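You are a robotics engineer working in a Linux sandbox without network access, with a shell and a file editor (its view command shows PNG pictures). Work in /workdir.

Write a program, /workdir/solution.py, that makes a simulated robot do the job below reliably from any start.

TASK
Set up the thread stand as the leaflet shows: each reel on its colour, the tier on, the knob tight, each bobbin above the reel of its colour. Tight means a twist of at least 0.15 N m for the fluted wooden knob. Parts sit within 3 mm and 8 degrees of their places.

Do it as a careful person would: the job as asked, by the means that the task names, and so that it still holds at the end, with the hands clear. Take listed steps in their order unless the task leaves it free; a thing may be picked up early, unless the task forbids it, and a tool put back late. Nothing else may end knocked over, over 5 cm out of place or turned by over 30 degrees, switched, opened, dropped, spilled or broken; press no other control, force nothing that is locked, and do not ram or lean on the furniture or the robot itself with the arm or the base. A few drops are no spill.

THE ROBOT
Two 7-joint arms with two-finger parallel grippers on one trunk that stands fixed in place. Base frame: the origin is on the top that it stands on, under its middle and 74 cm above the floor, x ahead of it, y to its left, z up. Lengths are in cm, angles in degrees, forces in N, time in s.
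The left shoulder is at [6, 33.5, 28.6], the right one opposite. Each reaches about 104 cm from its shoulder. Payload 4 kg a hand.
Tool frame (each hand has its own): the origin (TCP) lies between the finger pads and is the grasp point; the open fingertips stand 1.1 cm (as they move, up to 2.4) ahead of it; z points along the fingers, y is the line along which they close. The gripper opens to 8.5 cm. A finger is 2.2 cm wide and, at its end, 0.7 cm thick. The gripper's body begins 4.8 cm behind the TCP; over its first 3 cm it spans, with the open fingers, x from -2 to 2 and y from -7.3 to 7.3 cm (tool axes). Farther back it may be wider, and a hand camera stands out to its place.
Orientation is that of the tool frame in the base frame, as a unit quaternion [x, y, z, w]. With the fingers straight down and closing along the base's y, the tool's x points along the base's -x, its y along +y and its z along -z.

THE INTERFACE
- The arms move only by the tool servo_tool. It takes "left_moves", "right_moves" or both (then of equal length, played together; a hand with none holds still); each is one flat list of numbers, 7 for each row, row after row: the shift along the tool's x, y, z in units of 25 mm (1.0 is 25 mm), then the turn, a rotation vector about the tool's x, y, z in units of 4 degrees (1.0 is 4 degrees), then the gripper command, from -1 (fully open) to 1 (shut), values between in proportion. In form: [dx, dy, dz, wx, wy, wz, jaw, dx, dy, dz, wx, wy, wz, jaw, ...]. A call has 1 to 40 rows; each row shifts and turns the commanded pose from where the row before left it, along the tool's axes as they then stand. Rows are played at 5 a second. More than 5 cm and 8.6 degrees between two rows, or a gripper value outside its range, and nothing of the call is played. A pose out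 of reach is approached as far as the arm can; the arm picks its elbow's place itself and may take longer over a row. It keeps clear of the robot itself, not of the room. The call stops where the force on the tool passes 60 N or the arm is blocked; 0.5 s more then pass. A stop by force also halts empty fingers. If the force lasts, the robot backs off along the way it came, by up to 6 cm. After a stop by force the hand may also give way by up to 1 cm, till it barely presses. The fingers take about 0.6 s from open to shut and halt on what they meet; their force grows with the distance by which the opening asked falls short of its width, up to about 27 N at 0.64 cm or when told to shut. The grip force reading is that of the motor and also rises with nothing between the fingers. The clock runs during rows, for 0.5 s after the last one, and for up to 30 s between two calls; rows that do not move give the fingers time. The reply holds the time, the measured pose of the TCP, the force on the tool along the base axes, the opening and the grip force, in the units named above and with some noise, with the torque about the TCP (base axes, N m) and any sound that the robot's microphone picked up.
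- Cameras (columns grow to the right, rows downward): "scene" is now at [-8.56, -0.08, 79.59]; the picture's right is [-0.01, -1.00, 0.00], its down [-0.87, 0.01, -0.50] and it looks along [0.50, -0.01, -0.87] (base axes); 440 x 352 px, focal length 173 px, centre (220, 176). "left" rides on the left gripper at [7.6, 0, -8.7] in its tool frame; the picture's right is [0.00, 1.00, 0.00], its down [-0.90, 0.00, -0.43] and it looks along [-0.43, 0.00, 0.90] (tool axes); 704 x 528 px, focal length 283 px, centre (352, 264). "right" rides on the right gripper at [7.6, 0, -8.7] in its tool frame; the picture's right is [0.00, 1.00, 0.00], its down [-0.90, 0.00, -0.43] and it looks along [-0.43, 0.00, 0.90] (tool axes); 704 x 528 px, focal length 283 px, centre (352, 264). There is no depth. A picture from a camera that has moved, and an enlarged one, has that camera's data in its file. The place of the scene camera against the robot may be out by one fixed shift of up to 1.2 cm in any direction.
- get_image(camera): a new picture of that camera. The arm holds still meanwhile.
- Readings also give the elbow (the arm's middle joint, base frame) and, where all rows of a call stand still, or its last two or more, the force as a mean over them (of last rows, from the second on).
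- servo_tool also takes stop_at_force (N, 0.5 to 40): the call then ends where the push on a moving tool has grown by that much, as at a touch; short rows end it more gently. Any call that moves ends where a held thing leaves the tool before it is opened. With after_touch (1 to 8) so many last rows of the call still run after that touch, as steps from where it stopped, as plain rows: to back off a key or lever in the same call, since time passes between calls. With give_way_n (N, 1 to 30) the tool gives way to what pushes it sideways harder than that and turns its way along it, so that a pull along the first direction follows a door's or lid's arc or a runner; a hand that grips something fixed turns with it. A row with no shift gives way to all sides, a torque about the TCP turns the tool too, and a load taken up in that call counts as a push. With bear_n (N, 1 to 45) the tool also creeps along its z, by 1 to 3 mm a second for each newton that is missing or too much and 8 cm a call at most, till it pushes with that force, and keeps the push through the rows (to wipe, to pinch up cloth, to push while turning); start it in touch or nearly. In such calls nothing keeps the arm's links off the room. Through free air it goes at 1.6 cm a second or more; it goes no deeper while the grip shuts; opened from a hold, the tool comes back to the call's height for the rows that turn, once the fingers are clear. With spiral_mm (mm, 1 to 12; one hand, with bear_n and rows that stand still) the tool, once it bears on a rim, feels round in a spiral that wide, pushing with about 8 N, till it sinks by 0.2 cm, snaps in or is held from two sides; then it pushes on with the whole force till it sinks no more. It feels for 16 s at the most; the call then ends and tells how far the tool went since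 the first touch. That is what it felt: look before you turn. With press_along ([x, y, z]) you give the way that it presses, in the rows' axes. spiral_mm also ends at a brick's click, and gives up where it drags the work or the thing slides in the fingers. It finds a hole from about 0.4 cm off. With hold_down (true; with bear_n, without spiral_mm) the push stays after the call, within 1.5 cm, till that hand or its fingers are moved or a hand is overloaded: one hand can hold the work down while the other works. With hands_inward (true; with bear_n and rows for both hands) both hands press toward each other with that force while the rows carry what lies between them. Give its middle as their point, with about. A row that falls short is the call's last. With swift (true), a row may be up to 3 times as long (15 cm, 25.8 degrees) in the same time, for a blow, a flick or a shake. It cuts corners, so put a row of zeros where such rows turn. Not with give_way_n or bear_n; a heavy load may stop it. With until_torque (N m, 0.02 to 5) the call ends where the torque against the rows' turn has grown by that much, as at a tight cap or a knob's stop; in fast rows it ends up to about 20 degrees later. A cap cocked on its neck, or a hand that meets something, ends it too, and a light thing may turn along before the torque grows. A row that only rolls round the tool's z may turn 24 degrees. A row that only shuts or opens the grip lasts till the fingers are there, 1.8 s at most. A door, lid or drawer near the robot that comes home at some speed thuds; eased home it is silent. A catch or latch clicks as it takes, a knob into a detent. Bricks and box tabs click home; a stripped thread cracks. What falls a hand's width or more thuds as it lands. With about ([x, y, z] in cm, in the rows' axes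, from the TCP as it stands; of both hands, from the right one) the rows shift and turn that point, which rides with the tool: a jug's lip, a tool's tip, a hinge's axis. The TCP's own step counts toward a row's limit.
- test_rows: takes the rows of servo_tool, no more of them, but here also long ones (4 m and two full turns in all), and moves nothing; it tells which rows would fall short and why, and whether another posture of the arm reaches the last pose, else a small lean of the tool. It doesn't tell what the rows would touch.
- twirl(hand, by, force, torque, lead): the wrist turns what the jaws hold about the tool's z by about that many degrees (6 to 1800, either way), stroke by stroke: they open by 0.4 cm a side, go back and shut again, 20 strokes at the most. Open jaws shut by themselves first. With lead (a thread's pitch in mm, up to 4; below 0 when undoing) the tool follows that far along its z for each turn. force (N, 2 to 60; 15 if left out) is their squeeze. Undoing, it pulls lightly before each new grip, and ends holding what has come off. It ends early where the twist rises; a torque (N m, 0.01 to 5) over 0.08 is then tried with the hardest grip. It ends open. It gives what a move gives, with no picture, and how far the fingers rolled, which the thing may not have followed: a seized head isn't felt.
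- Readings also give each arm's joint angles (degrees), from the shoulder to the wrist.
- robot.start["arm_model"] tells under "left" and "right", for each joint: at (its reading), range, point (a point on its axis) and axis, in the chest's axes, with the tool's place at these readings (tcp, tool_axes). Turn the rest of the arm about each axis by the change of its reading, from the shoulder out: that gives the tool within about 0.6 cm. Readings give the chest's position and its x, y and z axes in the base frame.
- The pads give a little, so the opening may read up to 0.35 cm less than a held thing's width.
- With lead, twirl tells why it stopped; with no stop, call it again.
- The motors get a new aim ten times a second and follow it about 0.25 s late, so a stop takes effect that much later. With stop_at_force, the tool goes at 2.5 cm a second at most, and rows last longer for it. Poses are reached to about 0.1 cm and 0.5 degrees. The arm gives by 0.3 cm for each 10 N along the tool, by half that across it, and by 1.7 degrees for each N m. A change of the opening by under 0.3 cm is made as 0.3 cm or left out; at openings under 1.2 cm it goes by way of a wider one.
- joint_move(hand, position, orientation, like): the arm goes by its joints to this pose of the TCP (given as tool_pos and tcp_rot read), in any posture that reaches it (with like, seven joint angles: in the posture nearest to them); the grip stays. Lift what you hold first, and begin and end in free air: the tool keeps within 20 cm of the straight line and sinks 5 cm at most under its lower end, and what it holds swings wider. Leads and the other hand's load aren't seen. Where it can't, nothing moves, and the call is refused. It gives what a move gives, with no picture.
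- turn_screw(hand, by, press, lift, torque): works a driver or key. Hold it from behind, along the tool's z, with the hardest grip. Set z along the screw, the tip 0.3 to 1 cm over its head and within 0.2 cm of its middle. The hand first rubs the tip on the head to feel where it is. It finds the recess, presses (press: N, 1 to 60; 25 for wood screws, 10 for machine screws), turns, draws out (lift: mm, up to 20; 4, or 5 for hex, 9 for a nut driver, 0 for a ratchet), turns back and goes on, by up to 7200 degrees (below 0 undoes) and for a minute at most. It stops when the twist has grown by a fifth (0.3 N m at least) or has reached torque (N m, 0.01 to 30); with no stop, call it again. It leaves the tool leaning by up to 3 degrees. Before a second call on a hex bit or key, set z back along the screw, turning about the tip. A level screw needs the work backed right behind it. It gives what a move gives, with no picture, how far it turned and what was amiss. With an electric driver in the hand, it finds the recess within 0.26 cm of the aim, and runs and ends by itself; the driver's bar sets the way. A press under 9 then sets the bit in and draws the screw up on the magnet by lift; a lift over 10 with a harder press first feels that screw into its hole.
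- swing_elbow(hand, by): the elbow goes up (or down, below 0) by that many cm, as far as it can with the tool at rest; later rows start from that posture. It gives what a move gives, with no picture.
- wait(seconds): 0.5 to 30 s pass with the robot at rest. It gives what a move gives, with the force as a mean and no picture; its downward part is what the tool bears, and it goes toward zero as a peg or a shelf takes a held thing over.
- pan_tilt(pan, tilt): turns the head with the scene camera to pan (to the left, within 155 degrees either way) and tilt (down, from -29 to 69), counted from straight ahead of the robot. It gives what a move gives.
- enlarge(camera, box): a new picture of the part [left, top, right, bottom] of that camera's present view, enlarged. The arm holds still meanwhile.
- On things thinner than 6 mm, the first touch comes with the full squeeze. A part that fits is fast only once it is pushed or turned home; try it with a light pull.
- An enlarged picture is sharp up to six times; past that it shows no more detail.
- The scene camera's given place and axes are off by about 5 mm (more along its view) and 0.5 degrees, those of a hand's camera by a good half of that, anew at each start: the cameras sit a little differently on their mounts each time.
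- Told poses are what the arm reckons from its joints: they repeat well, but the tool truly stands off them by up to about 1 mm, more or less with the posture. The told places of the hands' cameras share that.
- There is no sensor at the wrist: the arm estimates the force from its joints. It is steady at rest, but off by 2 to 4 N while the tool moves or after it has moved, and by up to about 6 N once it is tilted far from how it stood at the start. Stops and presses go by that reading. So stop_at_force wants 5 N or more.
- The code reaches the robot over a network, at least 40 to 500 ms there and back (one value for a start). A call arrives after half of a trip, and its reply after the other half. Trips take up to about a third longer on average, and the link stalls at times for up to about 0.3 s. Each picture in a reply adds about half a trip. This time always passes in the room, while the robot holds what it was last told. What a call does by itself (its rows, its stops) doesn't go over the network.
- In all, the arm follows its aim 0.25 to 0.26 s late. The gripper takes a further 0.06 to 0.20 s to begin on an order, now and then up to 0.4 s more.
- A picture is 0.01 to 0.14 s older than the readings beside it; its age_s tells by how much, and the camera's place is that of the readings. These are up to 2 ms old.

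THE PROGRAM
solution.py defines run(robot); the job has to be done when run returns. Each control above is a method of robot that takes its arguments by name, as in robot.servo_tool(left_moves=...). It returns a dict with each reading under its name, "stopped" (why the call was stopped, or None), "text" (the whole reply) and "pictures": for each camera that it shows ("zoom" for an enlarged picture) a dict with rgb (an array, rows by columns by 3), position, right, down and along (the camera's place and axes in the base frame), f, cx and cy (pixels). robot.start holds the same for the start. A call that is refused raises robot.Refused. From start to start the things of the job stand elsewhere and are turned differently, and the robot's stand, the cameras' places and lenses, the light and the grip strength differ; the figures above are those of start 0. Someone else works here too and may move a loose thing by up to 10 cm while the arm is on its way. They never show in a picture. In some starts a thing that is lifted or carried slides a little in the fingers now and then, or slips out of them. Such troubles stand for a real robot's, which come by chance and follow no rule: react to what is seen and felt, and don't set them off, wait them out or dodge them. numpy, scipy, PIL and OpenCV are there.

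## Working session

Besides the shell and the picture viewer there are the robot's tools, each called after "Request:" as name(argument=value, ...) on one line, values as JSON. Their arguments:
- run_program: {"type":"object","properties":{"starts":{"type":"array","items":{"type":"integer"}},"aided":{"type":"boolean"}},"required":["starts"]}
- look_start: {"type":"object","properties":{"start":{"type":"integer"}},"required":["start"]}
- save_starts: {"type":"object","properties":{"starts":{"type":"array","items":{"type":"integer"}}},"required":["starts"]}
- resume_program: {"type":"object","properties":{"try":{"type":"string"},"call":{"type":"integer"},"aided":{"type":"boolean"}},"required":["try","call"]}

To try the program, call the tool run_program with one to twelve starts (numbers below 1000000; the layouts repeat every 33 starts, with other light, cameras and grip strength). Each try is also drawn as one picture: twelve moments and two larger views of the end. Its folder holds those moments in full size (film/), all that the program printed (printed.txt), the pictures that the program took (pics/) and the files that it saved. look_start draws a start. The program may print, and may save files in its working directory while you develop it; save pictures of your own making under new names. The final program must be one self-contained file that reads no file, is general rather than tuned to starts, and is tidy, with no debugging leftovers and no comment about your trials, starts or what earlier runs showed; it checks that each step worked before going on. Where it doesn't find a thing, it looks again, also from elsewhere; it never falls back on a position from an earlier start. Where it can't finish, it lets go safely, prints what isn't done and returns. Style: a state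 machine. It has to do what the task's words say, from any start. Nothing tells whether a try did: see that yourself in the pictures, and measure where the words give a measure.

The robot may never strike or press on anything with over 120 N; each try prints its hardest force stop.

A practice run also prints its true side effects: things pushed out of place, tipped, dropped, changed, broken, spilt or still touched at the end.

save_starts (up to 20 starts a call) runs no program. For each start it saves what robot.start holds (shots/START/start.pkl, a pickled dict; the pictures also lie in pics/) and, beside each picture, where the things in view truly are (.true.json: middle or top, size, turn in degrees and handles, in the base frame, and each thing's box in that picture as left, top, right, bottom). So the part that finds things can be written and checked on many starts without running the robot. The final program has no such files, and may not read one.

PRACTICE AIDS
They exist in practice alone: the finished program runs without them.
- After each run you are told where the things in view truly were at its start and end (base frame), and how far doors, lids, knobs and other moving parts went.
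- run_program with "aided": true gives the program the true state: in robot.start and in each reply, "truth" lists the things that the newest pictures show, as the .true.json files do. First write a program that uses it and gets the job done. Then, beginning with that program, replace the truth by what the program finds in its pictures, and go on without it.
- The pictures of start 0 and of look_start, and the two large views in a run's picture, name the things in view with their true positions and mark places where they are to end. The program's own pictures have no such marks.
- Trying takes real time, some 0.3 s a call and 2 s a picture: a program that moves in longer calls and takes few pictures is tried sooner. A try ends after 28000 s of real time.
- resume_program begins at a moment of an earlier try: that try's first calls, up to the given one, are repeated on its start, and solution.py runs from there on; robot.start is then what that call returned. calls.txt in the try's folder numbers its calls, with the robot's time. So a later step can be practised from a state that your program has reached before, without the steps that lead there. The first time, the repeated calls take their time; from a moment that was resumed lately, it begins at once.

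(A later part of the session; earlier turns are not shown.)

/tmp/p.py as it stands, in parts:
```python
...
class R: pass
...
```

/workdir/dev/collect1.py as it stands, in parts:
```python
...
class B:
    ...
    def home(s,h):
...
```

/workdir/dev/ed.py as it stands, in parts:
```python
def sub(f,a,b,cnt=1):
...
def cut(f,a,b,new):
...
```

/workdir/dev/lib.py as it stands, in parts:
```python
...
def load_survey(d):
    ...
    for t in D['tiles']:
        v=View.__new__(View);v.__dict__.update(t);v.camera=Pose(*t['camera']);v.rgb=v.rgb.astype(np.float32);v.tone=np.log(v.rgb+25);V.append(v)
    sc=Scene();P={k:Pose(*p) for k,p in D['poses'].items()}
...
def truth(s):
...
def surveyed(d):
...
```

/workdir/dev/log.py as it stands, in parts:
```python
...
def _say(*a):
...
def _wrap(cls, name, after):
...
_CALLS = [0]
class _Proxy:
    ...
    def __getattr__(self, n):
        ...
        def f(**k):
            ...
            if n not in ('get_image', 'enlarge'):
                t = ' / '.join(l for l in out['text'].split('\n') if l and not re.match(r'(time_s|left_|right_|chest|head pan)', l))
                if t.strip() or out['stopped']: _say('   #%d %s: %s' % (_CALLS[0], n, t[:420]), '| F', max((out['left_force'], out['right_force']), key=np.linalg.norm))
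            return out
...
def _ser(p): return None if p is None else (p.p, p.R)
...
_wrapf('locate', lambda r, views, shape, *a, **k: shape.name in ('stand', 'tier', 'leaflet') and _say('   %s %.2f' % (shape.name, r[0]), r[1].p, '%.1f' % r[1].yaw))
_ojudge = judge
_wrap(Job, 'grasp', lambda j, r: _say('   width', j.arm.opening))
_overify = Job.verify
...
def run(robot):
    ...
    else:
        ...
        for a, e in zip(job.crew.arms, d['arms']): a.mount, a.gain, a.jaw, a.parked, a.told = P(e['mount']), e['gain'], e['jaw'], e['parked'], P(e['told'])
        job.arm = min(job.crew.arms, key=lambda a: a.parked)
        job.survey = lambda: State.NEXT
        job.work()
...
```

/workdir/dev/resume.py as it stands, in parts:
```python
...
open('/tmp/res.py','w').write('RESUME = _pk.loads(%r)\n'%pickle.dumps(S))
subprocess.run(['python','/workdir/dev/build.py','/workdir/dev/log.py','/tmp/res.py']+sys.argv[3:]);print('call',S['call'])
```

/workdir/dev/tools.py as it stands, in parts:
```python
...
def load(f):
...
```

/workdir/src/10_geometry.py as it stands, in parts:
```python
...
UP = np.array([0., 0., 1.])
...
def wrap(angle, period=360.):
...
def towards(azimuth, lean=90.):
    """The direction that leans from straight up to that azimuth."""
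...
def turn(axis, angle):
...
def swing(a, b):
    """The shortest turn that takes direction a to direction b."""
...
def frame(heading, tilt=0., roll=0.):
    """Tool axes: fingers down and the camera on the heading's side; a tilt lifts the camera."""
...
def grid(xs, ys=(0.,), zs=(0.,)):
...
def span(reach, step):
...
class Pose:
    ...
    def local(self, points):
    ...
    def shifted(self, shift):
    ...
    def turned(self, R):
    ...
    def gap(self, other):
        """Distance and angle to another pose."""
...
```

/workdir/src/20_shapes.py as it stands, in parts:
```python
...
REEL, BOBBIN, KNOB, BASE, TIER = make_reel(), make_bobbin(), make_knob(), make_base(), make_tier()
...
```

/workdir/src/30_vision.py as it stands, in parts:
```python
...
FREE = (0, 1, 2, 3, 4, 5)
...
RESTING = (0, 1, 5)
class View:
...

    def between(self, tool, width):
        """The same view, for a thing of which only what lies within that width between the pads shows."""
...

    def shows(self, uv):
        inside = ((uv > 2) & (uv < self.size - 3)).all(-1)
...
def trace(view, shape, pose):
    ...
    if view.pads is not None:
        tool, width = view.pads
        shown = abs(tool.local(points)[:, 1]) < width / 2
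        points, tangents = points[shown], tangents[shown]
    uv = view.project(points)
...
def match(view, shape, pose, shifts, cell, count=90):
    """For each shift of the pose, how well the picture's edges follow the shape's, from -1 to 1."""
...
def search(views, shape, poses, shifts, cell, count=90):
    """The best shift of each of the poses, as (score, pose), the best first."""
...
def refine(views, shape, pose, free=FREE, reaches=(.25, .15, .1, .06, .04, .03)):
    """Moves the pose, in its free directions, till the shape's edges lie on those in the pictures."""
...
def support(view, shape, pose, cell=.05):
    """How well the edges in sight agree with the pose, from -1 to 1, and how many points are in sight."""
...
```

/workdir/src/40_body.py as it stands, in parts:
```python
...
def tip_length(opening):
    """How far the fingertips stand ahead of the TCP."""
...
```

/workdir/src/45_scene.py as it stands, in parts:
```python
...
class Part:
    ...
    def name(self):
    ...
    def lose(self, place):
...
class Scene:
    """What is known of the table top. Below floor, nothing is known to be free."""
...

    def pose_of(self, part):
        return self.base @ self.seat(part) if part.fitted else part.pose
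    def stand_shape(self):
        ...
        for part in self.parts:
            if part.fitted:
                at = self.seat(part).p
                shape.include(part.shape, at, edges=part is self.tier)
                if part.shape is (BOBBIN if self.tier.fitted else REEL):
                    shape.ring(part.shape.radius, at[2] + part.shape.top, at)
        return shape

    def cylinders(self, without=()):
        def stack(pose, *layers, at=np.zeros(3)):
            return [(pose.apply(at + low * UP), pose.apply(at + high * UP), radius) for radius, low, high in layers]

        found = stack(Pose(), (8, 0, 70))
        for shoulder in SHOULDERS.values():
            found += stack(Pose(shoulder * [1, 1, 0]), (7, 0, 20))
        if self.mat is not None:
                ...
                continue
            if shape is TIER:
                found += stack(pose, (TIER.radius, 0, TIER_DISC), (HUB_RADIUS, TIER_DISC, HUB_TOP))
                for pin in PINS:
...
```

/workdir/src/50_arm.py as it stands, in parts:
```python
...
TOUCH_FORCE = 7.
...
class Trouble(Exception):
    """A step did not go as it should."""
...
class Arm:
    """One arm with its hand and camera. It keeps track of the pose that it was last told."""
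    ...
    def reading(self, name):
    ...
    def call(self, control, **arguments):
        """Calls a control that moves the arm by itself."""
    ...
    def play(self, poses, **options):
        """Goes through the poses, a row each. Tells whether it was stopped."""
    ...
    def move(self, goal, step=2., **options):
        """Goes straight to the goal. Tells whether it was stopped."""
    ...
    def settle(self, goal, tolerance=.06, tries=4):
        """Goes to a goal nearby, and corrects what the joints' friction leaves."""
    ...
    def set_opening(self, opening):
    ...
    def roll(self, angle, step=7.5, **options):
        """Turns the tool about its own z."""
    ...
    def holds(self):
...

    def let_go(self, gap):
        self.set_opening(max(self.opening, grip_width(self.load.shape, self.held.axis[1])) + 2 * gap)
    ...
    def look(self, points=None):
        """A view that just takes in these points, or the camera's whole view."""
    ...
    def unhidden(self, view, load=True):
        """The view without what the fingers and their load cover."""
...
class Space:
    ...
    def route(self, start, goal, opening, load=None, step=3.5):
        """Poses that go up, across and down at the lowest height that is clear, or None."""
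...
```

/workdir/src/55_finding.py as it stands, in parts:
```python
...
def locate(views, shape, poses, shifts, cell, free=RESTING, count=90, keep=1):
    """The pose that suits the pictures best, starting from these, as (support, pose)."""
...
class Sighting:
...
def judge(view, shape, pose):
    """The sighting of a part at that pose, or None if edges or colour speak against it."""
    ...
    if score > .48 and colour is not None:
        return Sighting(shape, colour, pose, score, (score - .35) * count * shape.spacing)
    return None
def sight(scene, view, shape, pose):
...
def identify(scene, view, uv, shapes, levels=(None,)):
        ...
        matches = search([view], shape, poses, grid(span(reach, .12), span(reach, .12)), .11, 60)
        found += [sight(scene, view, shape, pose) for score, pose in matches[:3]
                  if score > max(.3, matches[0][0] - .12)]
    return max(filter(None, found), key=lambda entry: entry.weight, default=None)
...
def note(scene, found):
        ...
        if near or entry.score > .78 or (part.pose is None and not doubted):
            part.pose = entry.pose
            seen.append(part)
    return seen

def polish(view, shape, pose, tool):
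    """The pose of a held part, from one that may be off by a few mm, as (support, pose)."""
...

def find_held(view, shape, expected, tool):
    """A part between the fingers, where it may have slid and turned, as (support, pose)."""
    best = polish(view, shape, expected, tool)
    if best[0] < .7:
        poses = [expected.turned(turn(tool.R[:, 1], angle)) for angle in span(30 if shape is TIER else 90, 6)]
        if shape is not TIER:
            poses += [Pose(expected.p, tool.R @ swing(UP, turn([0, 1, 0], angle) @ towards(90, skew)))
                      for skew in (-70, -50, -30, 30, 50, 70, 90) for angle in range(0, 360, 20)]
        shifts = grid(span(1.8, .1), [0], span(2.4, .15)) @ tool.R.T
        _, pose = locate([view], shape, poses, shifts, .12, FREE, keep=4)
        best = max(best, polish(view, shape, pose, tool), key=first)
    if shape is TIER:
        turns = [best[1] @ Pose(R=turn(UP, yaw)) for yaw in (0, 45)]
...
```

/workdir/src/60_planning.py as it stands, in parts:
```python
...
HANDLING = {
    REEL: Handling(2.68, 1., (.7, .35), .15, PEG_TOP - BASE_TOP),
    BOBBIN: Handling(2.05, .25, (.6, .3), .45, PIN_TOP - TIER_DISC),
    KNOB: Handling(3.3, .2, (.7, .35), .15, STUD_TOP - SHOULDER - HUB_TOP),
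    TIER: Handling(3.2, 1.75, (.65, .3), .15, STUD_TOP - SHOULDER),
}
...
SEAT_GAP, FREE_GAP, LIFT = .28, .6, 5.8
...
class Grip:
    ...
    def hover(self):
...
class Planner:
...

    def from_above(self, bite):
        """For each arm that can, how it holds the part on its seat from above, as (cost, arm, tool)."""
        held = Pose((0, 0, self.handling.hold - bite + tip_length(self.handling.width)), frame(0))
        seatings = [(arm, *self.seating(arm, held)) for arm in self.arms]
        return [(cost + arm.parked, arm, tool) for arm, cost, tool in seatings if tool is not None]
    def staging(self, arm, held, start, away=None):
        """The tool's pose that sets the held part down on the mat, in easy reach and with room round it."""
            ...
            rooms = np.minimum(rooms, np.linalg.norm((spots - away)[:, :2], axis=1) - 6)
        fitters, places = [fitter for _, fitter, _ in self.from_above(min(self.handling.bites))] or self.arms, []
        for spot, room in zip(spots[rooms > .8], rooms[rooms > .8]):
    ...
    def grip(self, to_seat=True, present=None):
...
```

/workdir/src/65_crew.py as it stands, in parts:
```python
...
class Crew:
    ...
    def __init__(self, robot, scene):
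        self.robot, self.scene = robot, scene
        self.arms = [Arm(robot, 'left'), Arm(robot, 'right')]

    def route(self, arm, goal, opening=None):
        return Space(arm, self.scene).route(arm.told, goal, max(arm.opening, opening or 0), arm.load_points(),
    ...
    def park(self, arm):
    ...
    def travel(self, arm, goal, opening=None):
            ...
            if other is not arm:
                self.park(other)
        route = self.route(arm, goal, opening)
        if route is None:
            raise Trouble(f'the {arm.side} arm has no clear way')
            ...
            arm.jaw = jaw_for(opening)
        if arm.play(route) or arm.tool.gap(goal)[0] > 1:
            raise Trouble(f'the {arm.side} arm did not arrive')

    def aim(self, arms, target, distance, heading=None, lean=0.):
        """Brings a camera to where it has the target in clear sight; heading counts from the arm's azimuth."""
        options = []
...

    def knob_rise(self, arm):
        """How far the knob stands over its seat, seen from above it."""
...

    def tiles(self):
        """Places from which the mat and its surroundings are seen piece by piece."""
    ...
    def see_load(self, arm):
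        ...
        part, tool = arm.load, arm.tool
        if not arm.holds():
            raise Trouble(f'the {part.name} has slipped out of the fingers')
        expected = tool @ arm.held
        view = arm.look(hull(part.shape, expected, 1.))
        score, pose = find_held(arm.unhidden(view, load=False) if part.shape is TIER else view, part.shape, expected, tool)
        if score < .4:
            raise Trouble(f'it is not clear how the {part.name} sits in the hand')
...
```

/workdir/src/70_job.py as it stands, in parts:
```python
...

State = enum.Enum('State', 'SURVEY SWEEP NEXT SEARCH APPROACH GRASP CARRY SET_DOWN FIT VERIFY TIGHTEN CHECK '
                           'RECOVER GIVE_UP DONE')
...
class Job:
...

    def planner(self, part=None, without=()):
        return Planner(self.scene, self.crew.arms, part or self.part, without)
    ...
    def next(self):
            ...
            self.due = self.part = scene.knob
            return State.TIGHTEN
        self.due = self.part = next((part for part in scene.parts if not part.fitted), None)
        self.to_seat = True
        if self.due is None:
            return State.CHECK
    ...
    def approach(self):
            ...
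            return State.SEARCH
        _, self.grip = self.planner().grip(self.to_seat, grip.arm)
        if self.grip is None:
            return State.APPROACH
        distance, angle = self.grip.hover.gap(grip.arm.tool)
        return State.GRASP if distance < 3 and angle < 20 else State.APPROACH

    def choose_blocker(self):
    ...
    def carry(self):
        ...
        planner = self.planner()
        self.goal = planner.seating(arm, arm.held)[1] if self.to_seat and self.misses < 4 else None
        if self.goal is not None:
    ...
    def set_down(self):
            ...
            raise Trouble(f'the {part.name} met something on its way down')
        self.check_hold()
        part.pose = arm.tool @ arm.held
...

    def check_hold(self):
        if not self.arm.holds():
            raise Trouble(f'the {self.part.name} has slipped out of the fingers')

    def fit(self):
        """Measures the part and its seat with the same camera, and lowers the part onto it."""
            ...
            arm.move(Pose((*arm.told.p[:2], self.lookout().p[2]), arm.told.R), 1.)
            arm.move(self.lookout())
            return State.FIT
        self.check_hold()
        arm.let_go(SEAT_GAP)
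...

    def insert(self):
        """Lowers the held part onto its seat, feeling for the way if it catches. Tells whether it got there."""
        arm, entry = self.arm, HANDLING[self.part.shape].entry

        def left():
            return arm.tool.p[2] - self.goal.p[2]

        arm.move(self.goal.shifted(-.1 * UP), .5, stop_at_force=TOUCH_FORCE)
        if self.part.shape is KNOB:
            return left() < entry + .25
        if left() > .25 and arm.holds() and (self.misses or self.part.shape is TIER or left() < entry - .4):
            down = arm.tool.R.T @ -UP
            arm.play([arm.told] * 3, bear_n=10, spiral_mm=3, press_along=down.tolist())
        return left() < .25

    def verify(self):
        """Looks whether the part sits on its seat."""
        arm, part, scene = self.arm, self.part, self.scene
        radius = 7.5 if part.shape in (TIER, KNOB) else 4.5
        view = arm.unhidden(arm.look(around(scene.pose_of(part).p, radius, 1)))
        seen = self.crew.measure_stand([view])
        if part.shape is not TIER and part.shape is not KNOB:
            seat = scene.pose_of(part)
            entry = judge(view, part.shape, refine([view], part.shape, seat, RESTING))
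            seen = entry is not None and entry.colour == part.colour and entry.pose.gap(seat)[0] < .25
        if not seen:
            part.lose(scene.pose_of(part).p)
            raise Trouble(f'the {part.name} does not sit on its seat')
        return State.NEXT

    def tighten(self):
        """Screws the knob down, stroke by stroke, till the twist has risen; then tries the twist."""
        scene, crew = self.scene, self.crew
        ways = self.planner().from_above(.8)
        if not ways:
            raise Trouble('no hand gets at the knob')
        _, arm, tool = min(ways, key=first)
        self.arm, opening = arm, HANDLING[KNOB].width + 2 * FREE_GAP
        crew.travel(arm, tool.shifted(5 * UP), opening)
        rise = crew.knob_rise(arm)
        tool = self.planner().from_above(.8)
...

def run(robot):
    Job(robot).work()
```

```bash
cd /workdir && cat runs/017_start16/log.txt | cut -c1-700
```

```text
{'base': {'name': 'thread stand base', 'centre': [49.2, 9.1, 6.8], 'size': [16.6, 16.6, 11.3], 'yaw': 90.0, 'tilt': 0, 'foot_top_z': [1.1, 12.4]}, 'tier': {'name': 'bobbin tier', 'centre': [49.3, 9.1, 9.8], 'size': [12.4, 12.4, 2.5], 'yaw': -90.0, 'tilt': 0, 'foot_top_z': [8.6, 11.1]}, 'knob': {'name': 'fluted wooden knob', 'centre': [49.2, 9.1, 12.5], 'size': [3.3, 3.3, 2.9], 'yaw': -52.0, 'tilt': 0, 'foot_top_z': [11.1, 14.0]}}
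open yaw 3.7 [-0.05  0.06  0.27] [0.4 0.6 0.4] {'base': 90.0, 'tier': -90.0, 'knob': -52.0} 4.52
shut yaw 3.8 [-0.06  0.13  0.33] [-0.3  2.9  0.8] {'base': 90.0, 'tier': -90.0, 'knob': -52.0} 3.24
0 yaw 2.2 [-0.07  0.11  0.65] [-1.4  2.7  1.3] {'base': 90.0, 'tier': -90.0, 'knob': -54.0} 3.24
1 yaw 0.1 [0.27 0.12 0.52] [-0.5  2.6  0.6] {'base': 90.0, 'tier': -90.0, 'knob': -54.0} 3.24
2 yaw -2.1 [-0.12  0.12  0.52] [-0.8  3.6  1.2] {'base': 90.0, 'tier': -90.0, 'knob': -54.0} 3.24
3 yaw -4.0 [0.26 0.22 0.4 ] [-0.5  2.2  1.7] {'base': 90.0, 'tier': -90.0, 'knob': -54.0} 3.24
4 yaw -6.2 [ 0.07 -0.01  0.38] [1.5 1.6 1.9] {'base': 90.0, 'tier': -90.0, 'knob': -54.0} 3.24
5 yaw -8.3 [0.02 0.04 0.25] [-0.7  2.9  0.2] {'base': 90.0, 'tier': -90.0, 'knob': -54.0} 3.2
6 yaw -10.2 [-0.1  -0.13  0.32] [-1.7  3.3  0.7] {'base': 90.0, 'tier': -90.0, 'knob': -54.0} 3.2
7 yaw -12.0 [-0.07 -0.07  0.4 ] [-1.8  0.6  0.6] {'base': 90.0, 'tier': -90.0, 'knob': -54.0} 3.2
8 yaw -14.1 [-0.09 -0.05  0.27] [-0.6  0.6  0.3] {'base': 90.0, 'tier': -90.0} 3.2
9 yaw -15.9 [ 0.05 -0.07  0.33] [-0.9  0.3 -0.1] {'base': 90.0, 'tier': -90.0} 3.2
10 yaw -17.7 [-0.16 -0.09  0.44] [-0.8  0.2  0.3] {'base': 90.0, 'tier': -90.0} 3.2
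11 yaw -20.0 [ 0.19 -0.03  0.39] [-0.5 -1.   0.4] {'base': 90.0, 'tier': -90.0} 3.2
12 yaw -21.7 [0.39 0.08 0.29] [ 0.1 -1.5 -0.1] {'base': 90.0, 'tier': -90.0} 3.2
13 yaw -23.5 [0.41 0.   0.41] [-0.9 -2.1  0.2] {'base': 90.0, 'tier': -91.0} 3.2
0 yaw -23.0 [ 0.35 -0.02 -0.2 ] [-0.6 -1.5 -0.1] {'base': 90.0, 'tier': -91.0} 3.2
-1 yaw -21.0 [ 0.48 -0.06 -0.2 ] [-0.5 -2.1  0. ] {'base': 90.0, 'tier': -90.0} 3.2
-2 yaw -18.6 [ 0.31  0.01 -0.22] [-0.6 -0.8  0.1] {'base': 90.0, 'tier': -90.0} 3.2
-3 yaw -16.9 [ 0.19 -0.12 -0.02] [-1.  -0.5  0. ] {'base': 90.0, 'tier': -90.0} 3.2
-4 yaw -14.8 [ 0.21 -0.24  0.  ] [-1.3 -0.4 -0.5] {'base': 90.0, 'tier': -90.0} 3.2
-5 yaw -12.6 [ 0.21 -0.11  0.05] [-0.9 -1.1  0.1] {'base': 90.0, 'tier': -90.0} 3.2
open yaw -12.6 [ 0.26 -0.12  0.14] [-0.7 -0.9  0. ] {'base': 90.0, 'tier': -90.0} 4.48
bear yaw -12.6 [0.33 0.02 0.1 ] [-5.9  3.4 16.9] {'base': 90.0, 'tier': -90.0} 3.2
0 yaw -14.0 [ 0.18 -0.05  0.51] [-4.9  2.5 15. ] {'base': 90.0, 'tier': -90.0} 3.2
     [49.25  9.05 14.18] []
1 yaw -15.5 [ 0.42 -0.06  0.37] [-4.1  1.5 14.3] {'base': 90.0, 'tier': -90.0} 3.2
     [49.25  9.05 14.18] []
2 yaw -17.8 [0.21 0.09 0.46] [-2.2  2.2 13.3] {'base': 90.0, 'tier': -90.0} 3.2
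     [49.27  9.05 14.17] []
3 yaw -19.8 [ 0.34 -0.01  0.54] [-3.2  2.5 15.9] {'base': 90.0, 'tier': -90.0} 3.2
     [49.27  9.04 14.16] []
4 yaw -21.7 [ 0.2  -0.06  0.42] [-2.8  2.5 14.8] {'base': 90.0, 'tier': -91.0} 3.2
     [49.25  9.05 14.18] []
5 yaw -23.7 [ 0.11 -0.05  0.49] [-2.8  2.5 14.6] {'base': 90.0, 'tier': -91.0} 3.2
     [49.26  9.04 14.17] []
6 yaw -25.4 [0.14 0.04 0.56] [-3.1  2.7 16.6] {'base': 90.0, 'tier': -91.0} 3.24
     [49.26  9.04 14.16] []
7 yaw -27.7 [0.13 0.02 0.53] [-2.7  2.6 15.7] {'base': 90.0, 'tier': -91.0} 3.24
     [49.32  9.02 14.07] []
8 yaw -29.7 [ 0.01 -0.26  0.45] [-3.2  2.3 14.5] {'base': 90.0, 'tier': -91.0} 3.24
     [49.32  8.99 14.01] []
9 yaw -32.0 [ 0.03 -0.15  0.41] [-2.2  2.6 15.3] {'base': 90.0, 'tier': -91.0} 3.24
     [49.35  8.99 13.93] []
```

```bash
cd /workdir && cat > /tmp/e.py <<'EOF'
exec(open('/workdir/dev/ed.py').read())
# vision: pads
cut('src/30_vision.py','    def between(self, tool, width):','    def shows(self, uv):','''    def gripping(self, tool, opening):
        """The same view, for a thing whose rim has sunk into the pads."""
        view = copy.copy(self)
        view.pads = tool, opening
        return view

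''')
sub('src/30_vision.py','''        tool, width = view.pads
        shown = abs(tool.local(points)[:, 1]) < width / 2
''','''        tool, opening = view.pads
        _, y, z = tool.local(points).T
        shown = (abs(y) < opening / 2 - .1) | (z > tip_length(opening))
''')
# finding
sub('src/55_finding.py','''        return Sighting(shape, colour, pose, score, (score - .35) * count * shape.spacing)''','''        likelihood = 1. if abs(wrap(pose.lean, 90)) < 1 else .8
        return Sighting(shape, colour, pose, score, (score - .35) * count * shape.spacing * likelihood)''')
sub('src/55_finding.py','''        found += [sight(scene, view, shape, pose) for score, pose in matches[:3]
                  if score > max(.3, matches[0][0] - .12)]''','''        found += [sight(scene, view, shape, pose) for rank, (score, pose) in enumerate(matches)
                  if score > max(.3, matches[0][0] - .15) and (rank < 3 or pose.lean < 1)]''')
sub('src/55_finding.py','''            part.pose = entry.pose
            seen.append(part)''','''            part.pose = entry.pose
            part.fitted = part.shape is not KNOB and scene.on_seat(part, entry.pose)
            seen.append(part)''')
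cut('src/55_finding.py','def find_held(','    if shape is TIER:\n        turns','''def find_held(view, shape, expected, tool):
    """A part between the fingers, where it may have slid and turned, as (support, pose)."""
    best = polish(view, shape, expected, tool)
    if best[0] < .8:
        poses = [expected.turned(turn(tool.R[:, 1], angle)) for angle in span(30 if shape is TIER else 90, 6)]
        if shape is not TIER:
            poses += [Pose(expected.p, tool.R @ swing(UP, turn([0, 1, 0], angle) @ towards(90, skew)))
                      for skew in (-70, -50, -30, 30, 50, 70, 90) for angle in range(0, 360, 20)]
        shifts = grid(span(1.8, .1), [0], span(2.4, .15)) @ tool.R.T
        other = polish(view, shape, locate([view], shape, poses, shifts, .12, FREE, keep=5)[1], tool)
        best = other if other[0] > best[0] + .04 else best
''')
sub('src/45_scene.py','''    def pose_of(self, part):''','''    def on_seat(self, part, pose):
        return (self.base @ self.seat(part)).gap(pose)[0] < .25 and abs(wrap(pose.lean, 180)) < 8

    def pose_of(self, part):''')
# crew
cut('src/65_crew.py','    def knob_rise(self, arm):','    def tiles(self):','''    def shows_seated(self, view, part):
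        """Whether the view shows the reel or bobbin on its seat, and in its colour."""
        entry = judge(view, part.shape, refine([view], part.shape, self.scene.pose_of(part), RESTING))
        return entry is not None and entry.colour == part.colour and self.scene.on_seat(part, entry.pose)

    def knob_rise(self, view):
        """How far the knob stands over its seat, or None if the view doesn't show it upright on the stud."""
        seat = self.scene.pose_of(self.scene.knob)
        _, pose = search([view], KNOB, [seat], grid([0], [0], np.arange(-.5, 1.6, .05)), .06)[0]
        pose = refine([view], KNOB, pose, FREE)
        x, y, rise = seat.local(pose.p)
        return rise if support(view, KNOB, pose)[0] > .5 and np.hypot(x, y) < .4 and pose.lean < 8 else None

    def see_stand(self, arm):
        """Measures the stand from above. Returns the view."""
        view = arm.unhidden(arm.look(around(self.scene.base.p + 8 * UP, 7.5, 5)))
        if not self.measure_stand([view]):
            self.find_stand([arm])
            raise Trouble('the stand was not where it had been')
        return view

''')
sub('src/65_crew.py','''        score, pose = find_held(arm.unhidden(view, load=False) if part.shape is TIER else view, part.shape, expected, tool)
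''','''        view = arm.unhidden(view, load=False) if part.shape is TIER else view.gripping(tool, arm.opening)
        score, pose = find_held(view, part.shape, expected, tool)
''')
sub('src/65_crew.py','''        if not arm.holds():
            raise Trouble(f'the {part.name} has slipped out of the fingers')
        expected''','''        arm.check_hold()
        expected''')
sub('src/65_crew.py','''        if arm.play(route) or arm.tool.gap(goal)[0] > 1:
            raise''','''        if arm.play(route) or arm.tool.gap(goal)[0] > 1:
            if arm.load is not None:
                arm.play([arm.told] * 2)
                arm.check_hold()
            raise''')
sub('src/50_arm.py','''    def let_go(self, gap):''','''    def check_hold(self):
        if not self.holds():
            raise Trouble(f'the {self.load.name} has slipped out of the fingers')

    def let_go(self, gap):''')
sub('src/60_planning.py','''    def from_above(self, bite):
        """For each arm that can, how it holds the part on its seat from above, as (cost, arm, tool)."""
        held = Pose((0, 0, self.handling.hold - bite + tip_length(self.handling.width)), frame(0))
''','''    def from_above(self):
        """For each arm that can, how it holds the part on its seat from above, as (cost, arm, tool)."""
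        depth = self.handling.hold - max(self.handling.bites) + tip_length(self.handling.width)
        held = Pose((0, 0, depth), frame(0))
''')
sub('src/60_planning.py','self.from_above(min(self.handling.bites))','self.from_above()')
# job
J='src/70_job.py'
cut(J,'State = enum','    def planner(','''State = enum.Enum('State', 'SURVEY SWEEP NEXT SEARCH APPROACH GRASP CARRY SET_DOWN FIT VERIFY SCREW TIGHTEN '
                           'CHECK RECOVER GIVE_UP DONE')
MOST_VISITS, MOST_SETBACKS = 120, 12
KNOB_PITCH_MM, TWIST, FIRM_TWIST = 1., .25, .35


class Job:
    """The state machine. Each state is the method of its name and returns the next state."""

    def __init__(self, robot):
        self.robot, self.scene = robot, Scene()
        self.crew = Crew(robot, self.scene)
        self.arm = self.crew.arms[0]
        self.due = self.part = self.grip = self.goal = None
        self.to_seat, self.tight = True, False
        self.looks = self.misses = 0
        self.visits, self.setbacks = collections.Counter(), collections.Counter()

    def work(self):
        state = State.SURVEY
        while state is not State.DONE:
            self.visits[self.due] += 1
            if self.visits[self.due] > MOST_VISITS or self.setbacks[self.due] > MOST_SETBACKS:
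                state = State.GIVE_UP
            try:
                state = getattr(self, state.name.lower())()
            except (Trouble, self.robot.Refused) as trouble:
                print(f'{state.name}: {trouble}')
                self.setbacks[self.due] += 1
                state = State.DONE if state is State.GIVE_UP else State.RECOVER

''')
sub(J,"            return State.TIGHTEN\n","            return State.SCREW\n")
sub(J,"        self.to_seat = True\n        if self.due is None:","        self.to_seat, self.looks = True, 0\n        if self.due is None:")
sub(J,'''        _, self.grip = self.planner().grip(self.to_seat, grip.arm)
        if self.grip is None:
            return State.APPROACH
        distance, angle = self.grip.hover.gap(grip.arm.tool)
        return State.GRASP if distance < 3 and angle < 20 else State.APPROACH
''','''        if part.fitted:
            return State.NEXT
        self.looks += 1
        _, self.grip = self.planner().grip(self.to_seat, grip.arm)
        if self.grip is None:
            part.failed_grips.append((grip.arm.side, Pose(R=grip.tool.R)))
            return State.APPROACH
        distance, angle = self.grip.hover.gap(grip.arm.tool)
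        if distance > 3 or angle > 20:
            if self.looks < 4:
                return State.APPROACH
            self.crew.travel(grip.arm, self.grip.hover, self.grip.opening)
        return State.GRASP
''')
sub(J,'self.check_hold()','arm.check_hold()',9)
cut(J,'    def check_hold(self):','    def fit(self):','')
sub(J,'self.to_seat and self.misses < 4','self.to_seat and self.misses < 3')
sub(J,'''            arm.move(self.lookout())
            return State.FIT
''','''            arm.move(self.lookout())
            return State.FIT if self.misses < 3 else State.CARRY
''')
cut(J,'    def insert(self):','def run(robot):','''    def insert(self):
        """Lowers the held part onto its seat till it touches. Tells whether it got there."""
        arm, shape = self.arm, self.part.shape
        arm.move(self.goal.shifted(-.1 * UP), .5, stop_at_force=TOUCH_FORCE)
        left = arm.tool.p[2] - self.goal.p[2]
        if shape is TIER and left > .3 and arm.holds():
            arm.play([arm.told] * 3, bear_n=10, spiral_mm=3, press_along=(arm.tool.R.T @ -UP).tolist())
            left = arm.tool.p[2] - self.goal.p[2]
        return left < (HANDLING[KNOB].entry if shape is KNOB else .3)

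    def verify(self):
        """Looks whether the part sits on its seat."""
        arm, part, crew = self.arm, self.part, self.crew
        seat = self.scene.pose_of(part).p
        view = arm.unhidden(arm.look(around(seat - 2 * UP, 7.5, 3) if part.shape in (TIER, KNOB) else around(seat, 4.5, 1)))
        seen = crew.measure_stand([view])
        if part.shape is KNOB:
            seen = crew.knob_rise(view) is not None
        elif part.shape is not TIER:
            seen = crew.shows_seated(view, part)
        if not seen:
            part.lose(seat)
            raise Trouble(f'the {part.name} does not sit on its seat')
        return State.NEXT

    def screw(self):
        """Runs the knob down its thread, stroke by stroke, till the twist rises."""
        scene, crew = self.scene, self.crew
        ways = self.planner().from_above()
        if not ways:
            raise Trouble('no hand gets at the knob')
        _, arm, tool = min(ways, key=first)
        self.arm, hold = arm, tool.p - scene.pose_of(scene.knob).p
        crew.travel(arm, tool.shifted(5 * UP), KNOB_OPENING)
        rise = crew.knob_rise(crew.see_stand(arm))
        if rise is None:
            scene.knob.lose(scene.base.p)
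            raise Trouble('the knob is not on the stud')
        tool = Pose(scene.pose_of(scene.knob).p + hold + rise * UP, tool.R)
        arm.settle(tool.shifted(3 * UP))
        if arm.move(tool, .8, stop_at_force=TOUCH_FORCE) and arm.tool.gap(tool)[0] > .35:
            raise Trouble('the fingers met something on their way to the knob')
        wrist = arm.reading('joint angles')[-1]
        for _ in range(5):
            arm.call('twirl', by=1800, lead=KNOB_PITCH_MM, torque=TWIST)
            if arm.reply['stopped'] or 'stopped: the' in arm.reply['text']:
                break
        self.tight = 'rose to the torque' in arm.reply['text']
        arm.set_opening(KNOB_OPENING)
        arm.roll(wrist - arm.reading('joint angles')[-1])
        return State.TIGHTEN

    def tighten(self):
        """Gives the knob a last firm turn while pressing the stand down, and looks whether it is home."""
        arm, reached = self.arm, self.tight
        self.tight = False
        arm.roll(8)
        arm.set_opening(0.)
        reached |= arm.roll(40, 2., bear_n=8, until_torque=FIRM_TWIST)
        arm.set_opening(KNOB_OPENING)
        arm.move(arm.told.shifted(5 * UP), 1.)
        rise = self.crew.knob_rise(self.crew.see_stand(arm))
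        if rise is None or rise > .3 or not reached:
            raise Trouble('the knob is not tight yet')
        self.tight = True
        return State.NEXT

    def check(self):
        """Looks the finished stand over, from further sides if need be, and takes the hands away."""
        scene, crew = self.scene, self.crew
        unseen = scene.bobbins
        for heading, lean in (None, 0), (60, 12), (-60, 12):
            self.arm = crew.aim(crew.arms, scene.base.p + 9 * UP, 30, heading, lean)
            view = crew.see_stand(self.arm)
            unseen = [part for part in unseen if not crew.shows_seated(view, part)]
            if not unseen:
                for arm in crew.arms:
                    crew.park(arm)
                print('The thread stand is set up.')
                return State.DONE
        for part in unseen:
            part.lose(scene.pose_of(part).p)
        raise Trouble('not in place: ' + ', '.join(part.name for part in unseen))

    def recover(self):
        """Backs away upward; goes on with the part if the hand still has it."""
        arm = self.arm = self.crew.working
        if self.scene.mat is None:
            return State.SURVEY
        if arm.load is not None and not arm.holds():
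            arm.load.lose(arm.tool.p)
            arm.load = None
        if arm.load is None and self.due is self.scene.knob and self.due.fitted:
            arm.set_opening(KNOB_OPENING)
        if arm.tool.p[2] < 25:
            arm.move(arm.told.shifted(5 * UP), 1.)
        return State.NEXT if arm.load is None else State.CARRY

    def give_up(self):
        """Tells what is left undone, sets down what is held and takes the hands away."""
        undone = [f'fit the {part.name}' for part in self.scene.parts if not part.fitted]
        undone += [] if self.tight else ['tighten the knob']
        print('Not done:', ', '.join(undone) or 'the last look at the stand')
        arm = self.crew.working
        if arm.holds():
            goal = self.planner(arm.load).staging(arm, arm.held, arm.load.last_place)[1]
            if goal is not None and self.crew.route(arm, goal.shifted(LIFT * UP)):
                self.crew.travel(arm, goal.shifted(LIFT * UP))
            arm.move(Pose((*arm.told.p[:2], 1.), arm.told.R), .8, stop_at_force=TOUCH_FORCE)
            arm.let_go(FREE_GAP)
            arm.move(arm.told.shifted(LIFT * UP), 1.5)
        for arm in self.crew.arms:
            self.crew.park(arm)
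        return State.DONE


''')
sub(J,"KNOB_PITCH_MM, TWIST, FIRM_TWIST = 1., .25, .35","KNOB_OPENING, KNOB_PITCH_MM = HANDLING[KNOB].width + 2 * FREE_GAP, 1.\nTWIST, FIRM_TWIST = .25, .35")
sub('src/65_crew.py',"        self.arms = [Arm(robot, 'left'), Arm(robot, 'right')]\n","        self.arms = [Arm(robot, 'left'), Arm(robot, 'right')]\n        self.working = self.arms[0]\n")
sub('src/65_crew.py',"                self.park(other)\n","                self.park(other)\n        self.working = arm\n")
# overlay
sub('dev/log.py',"re.match(r'(time_s|left_|right_|chest|head pan)', l)","re.match(r'(time_s|left_|right_|chest|head pan|(left|right) joints allow)', l)")
sub('dev/log.py',"t[:420])","(str(out['stopped'] or '') + ' ' + t)[:300])")
sub('dev/log.py',"        job.arm = min(job.crew.arms, key=lambda a: a.parked)\n","        job.arm = job.crew.working = min(job.crew.arms, key=lambda a: a.parked)\n")
sub('dev/log.py',"_ojudge = judge\n","""_wrap(Crew, 'knob_rise', lambda c, r, v: _say('   rise', r))
_wrap(Arm, 'roll', lambda a, r, *x, **k: _say('   roll', r, '%.1f' % a.tool.yaw, a.reading('torque')))
_LOOKS = []
def _look(a, view, *x):
    _LOOKS.append(dict(call=_CALLS[0], side=a.side, tool=_ser(a.tool), opening=a.opening, mount=_ser(a.mount), gain=a.gain, load=a.load and a.load.name, held=_ser(a.held)))
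    _pk.dump(_LOOKS, open('looks.pkl', 'wb'))
_wrap(Arm, 'look', _look)
_ojudge = judge
""")
EOF
python /tmp/e.py && python dev/build.py dev/log.py && timeout 550 python /tmp/p.py runs/012_start0 runs/013_start18 runs/013_start22 runs/013_start26 2>&1 | grep -E "missing|NO GRIP|Error|Trace|line"
```

```text
2089 lines
0 True Traceback (most recent call last):
  File "/tmp/p.py", line 10, in <module>
  File "/workdir/src/55_finding.py", line 185, in spot_parts
  File "/workdir/src/55_finding.py", line 159, in identify
  File "/workdir/src/30_vision.py", line 142, in search
  File "/workdir/src/30_vision.py", line 142, in <genexpr>
  File "/workdir/src/30_vision.py", line 123, in match
  File "/workdir/src/30_vision.py", line 111, in trace
AttributeError: 'View' object has no attribute 'pads'
```

```bash
cd /workdir && sed -i "s/v=View.__new__(View);v.__dict__.update(t);/v=View.__new__(View);v.__dict__.update(t);v.pads=None;/" dev/lib.py && cat > /tmp/q.py <<'EOF'
exec(open('/workdir/dev/lib.py').read())
for d in sys.argv[1:]:
    t=time.time();sc,crew,V=surveyed(d);T=truth(int(d.split('start')[1]));bad=[]
    for p in sc.parts:
        n={'reel':p.colour+' cotton reel','bobbin':p.colour+' wound bobbin','tier':'bobbin tier','knob':'fluted wooden knob'}[p.shape.name]
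        if p.pose is None: bad.append(p.name+' missing')
        elif n in T and (np.linalg.norm((p.pose.p-T[n]['centre'])[:2])>.5 or abs(abs(wrap(p.pose.lean,180))-abs(wrap(T[n]['tilt'],180)))>12): bad.append('%s %s %.0f / %s %s'%(p.name,p.pose.p,p.pose.lean,T[n]['centre'],T[n]['tilt']))
    print(d,round(time.time()-t),bad)
EOF
(python /tmp/q.py runs/012_start0 runs/013_start18 runs/013_start22 runs/013_start26 & python /tmp/q.py runs/013_start1 runs/013_start10 runs/013_start16 runs/013_start27 runs/013_start30; wait)
```

```text
runs/012_start0 56 []
runs/013_start18 67 []
runs/013_start22 63 []
runs/013_start26 51 []
runs/013_start1 68 ['purple bobbin [60.527 23.438  2.044] 24 / [60.4, 23.5, 1.7] 0']
runs/013_start10 53 []
runs/013_start16 55 ['orange bobbin missing']
runs/013_start27 51 []
runs/013_start30 21 []
```

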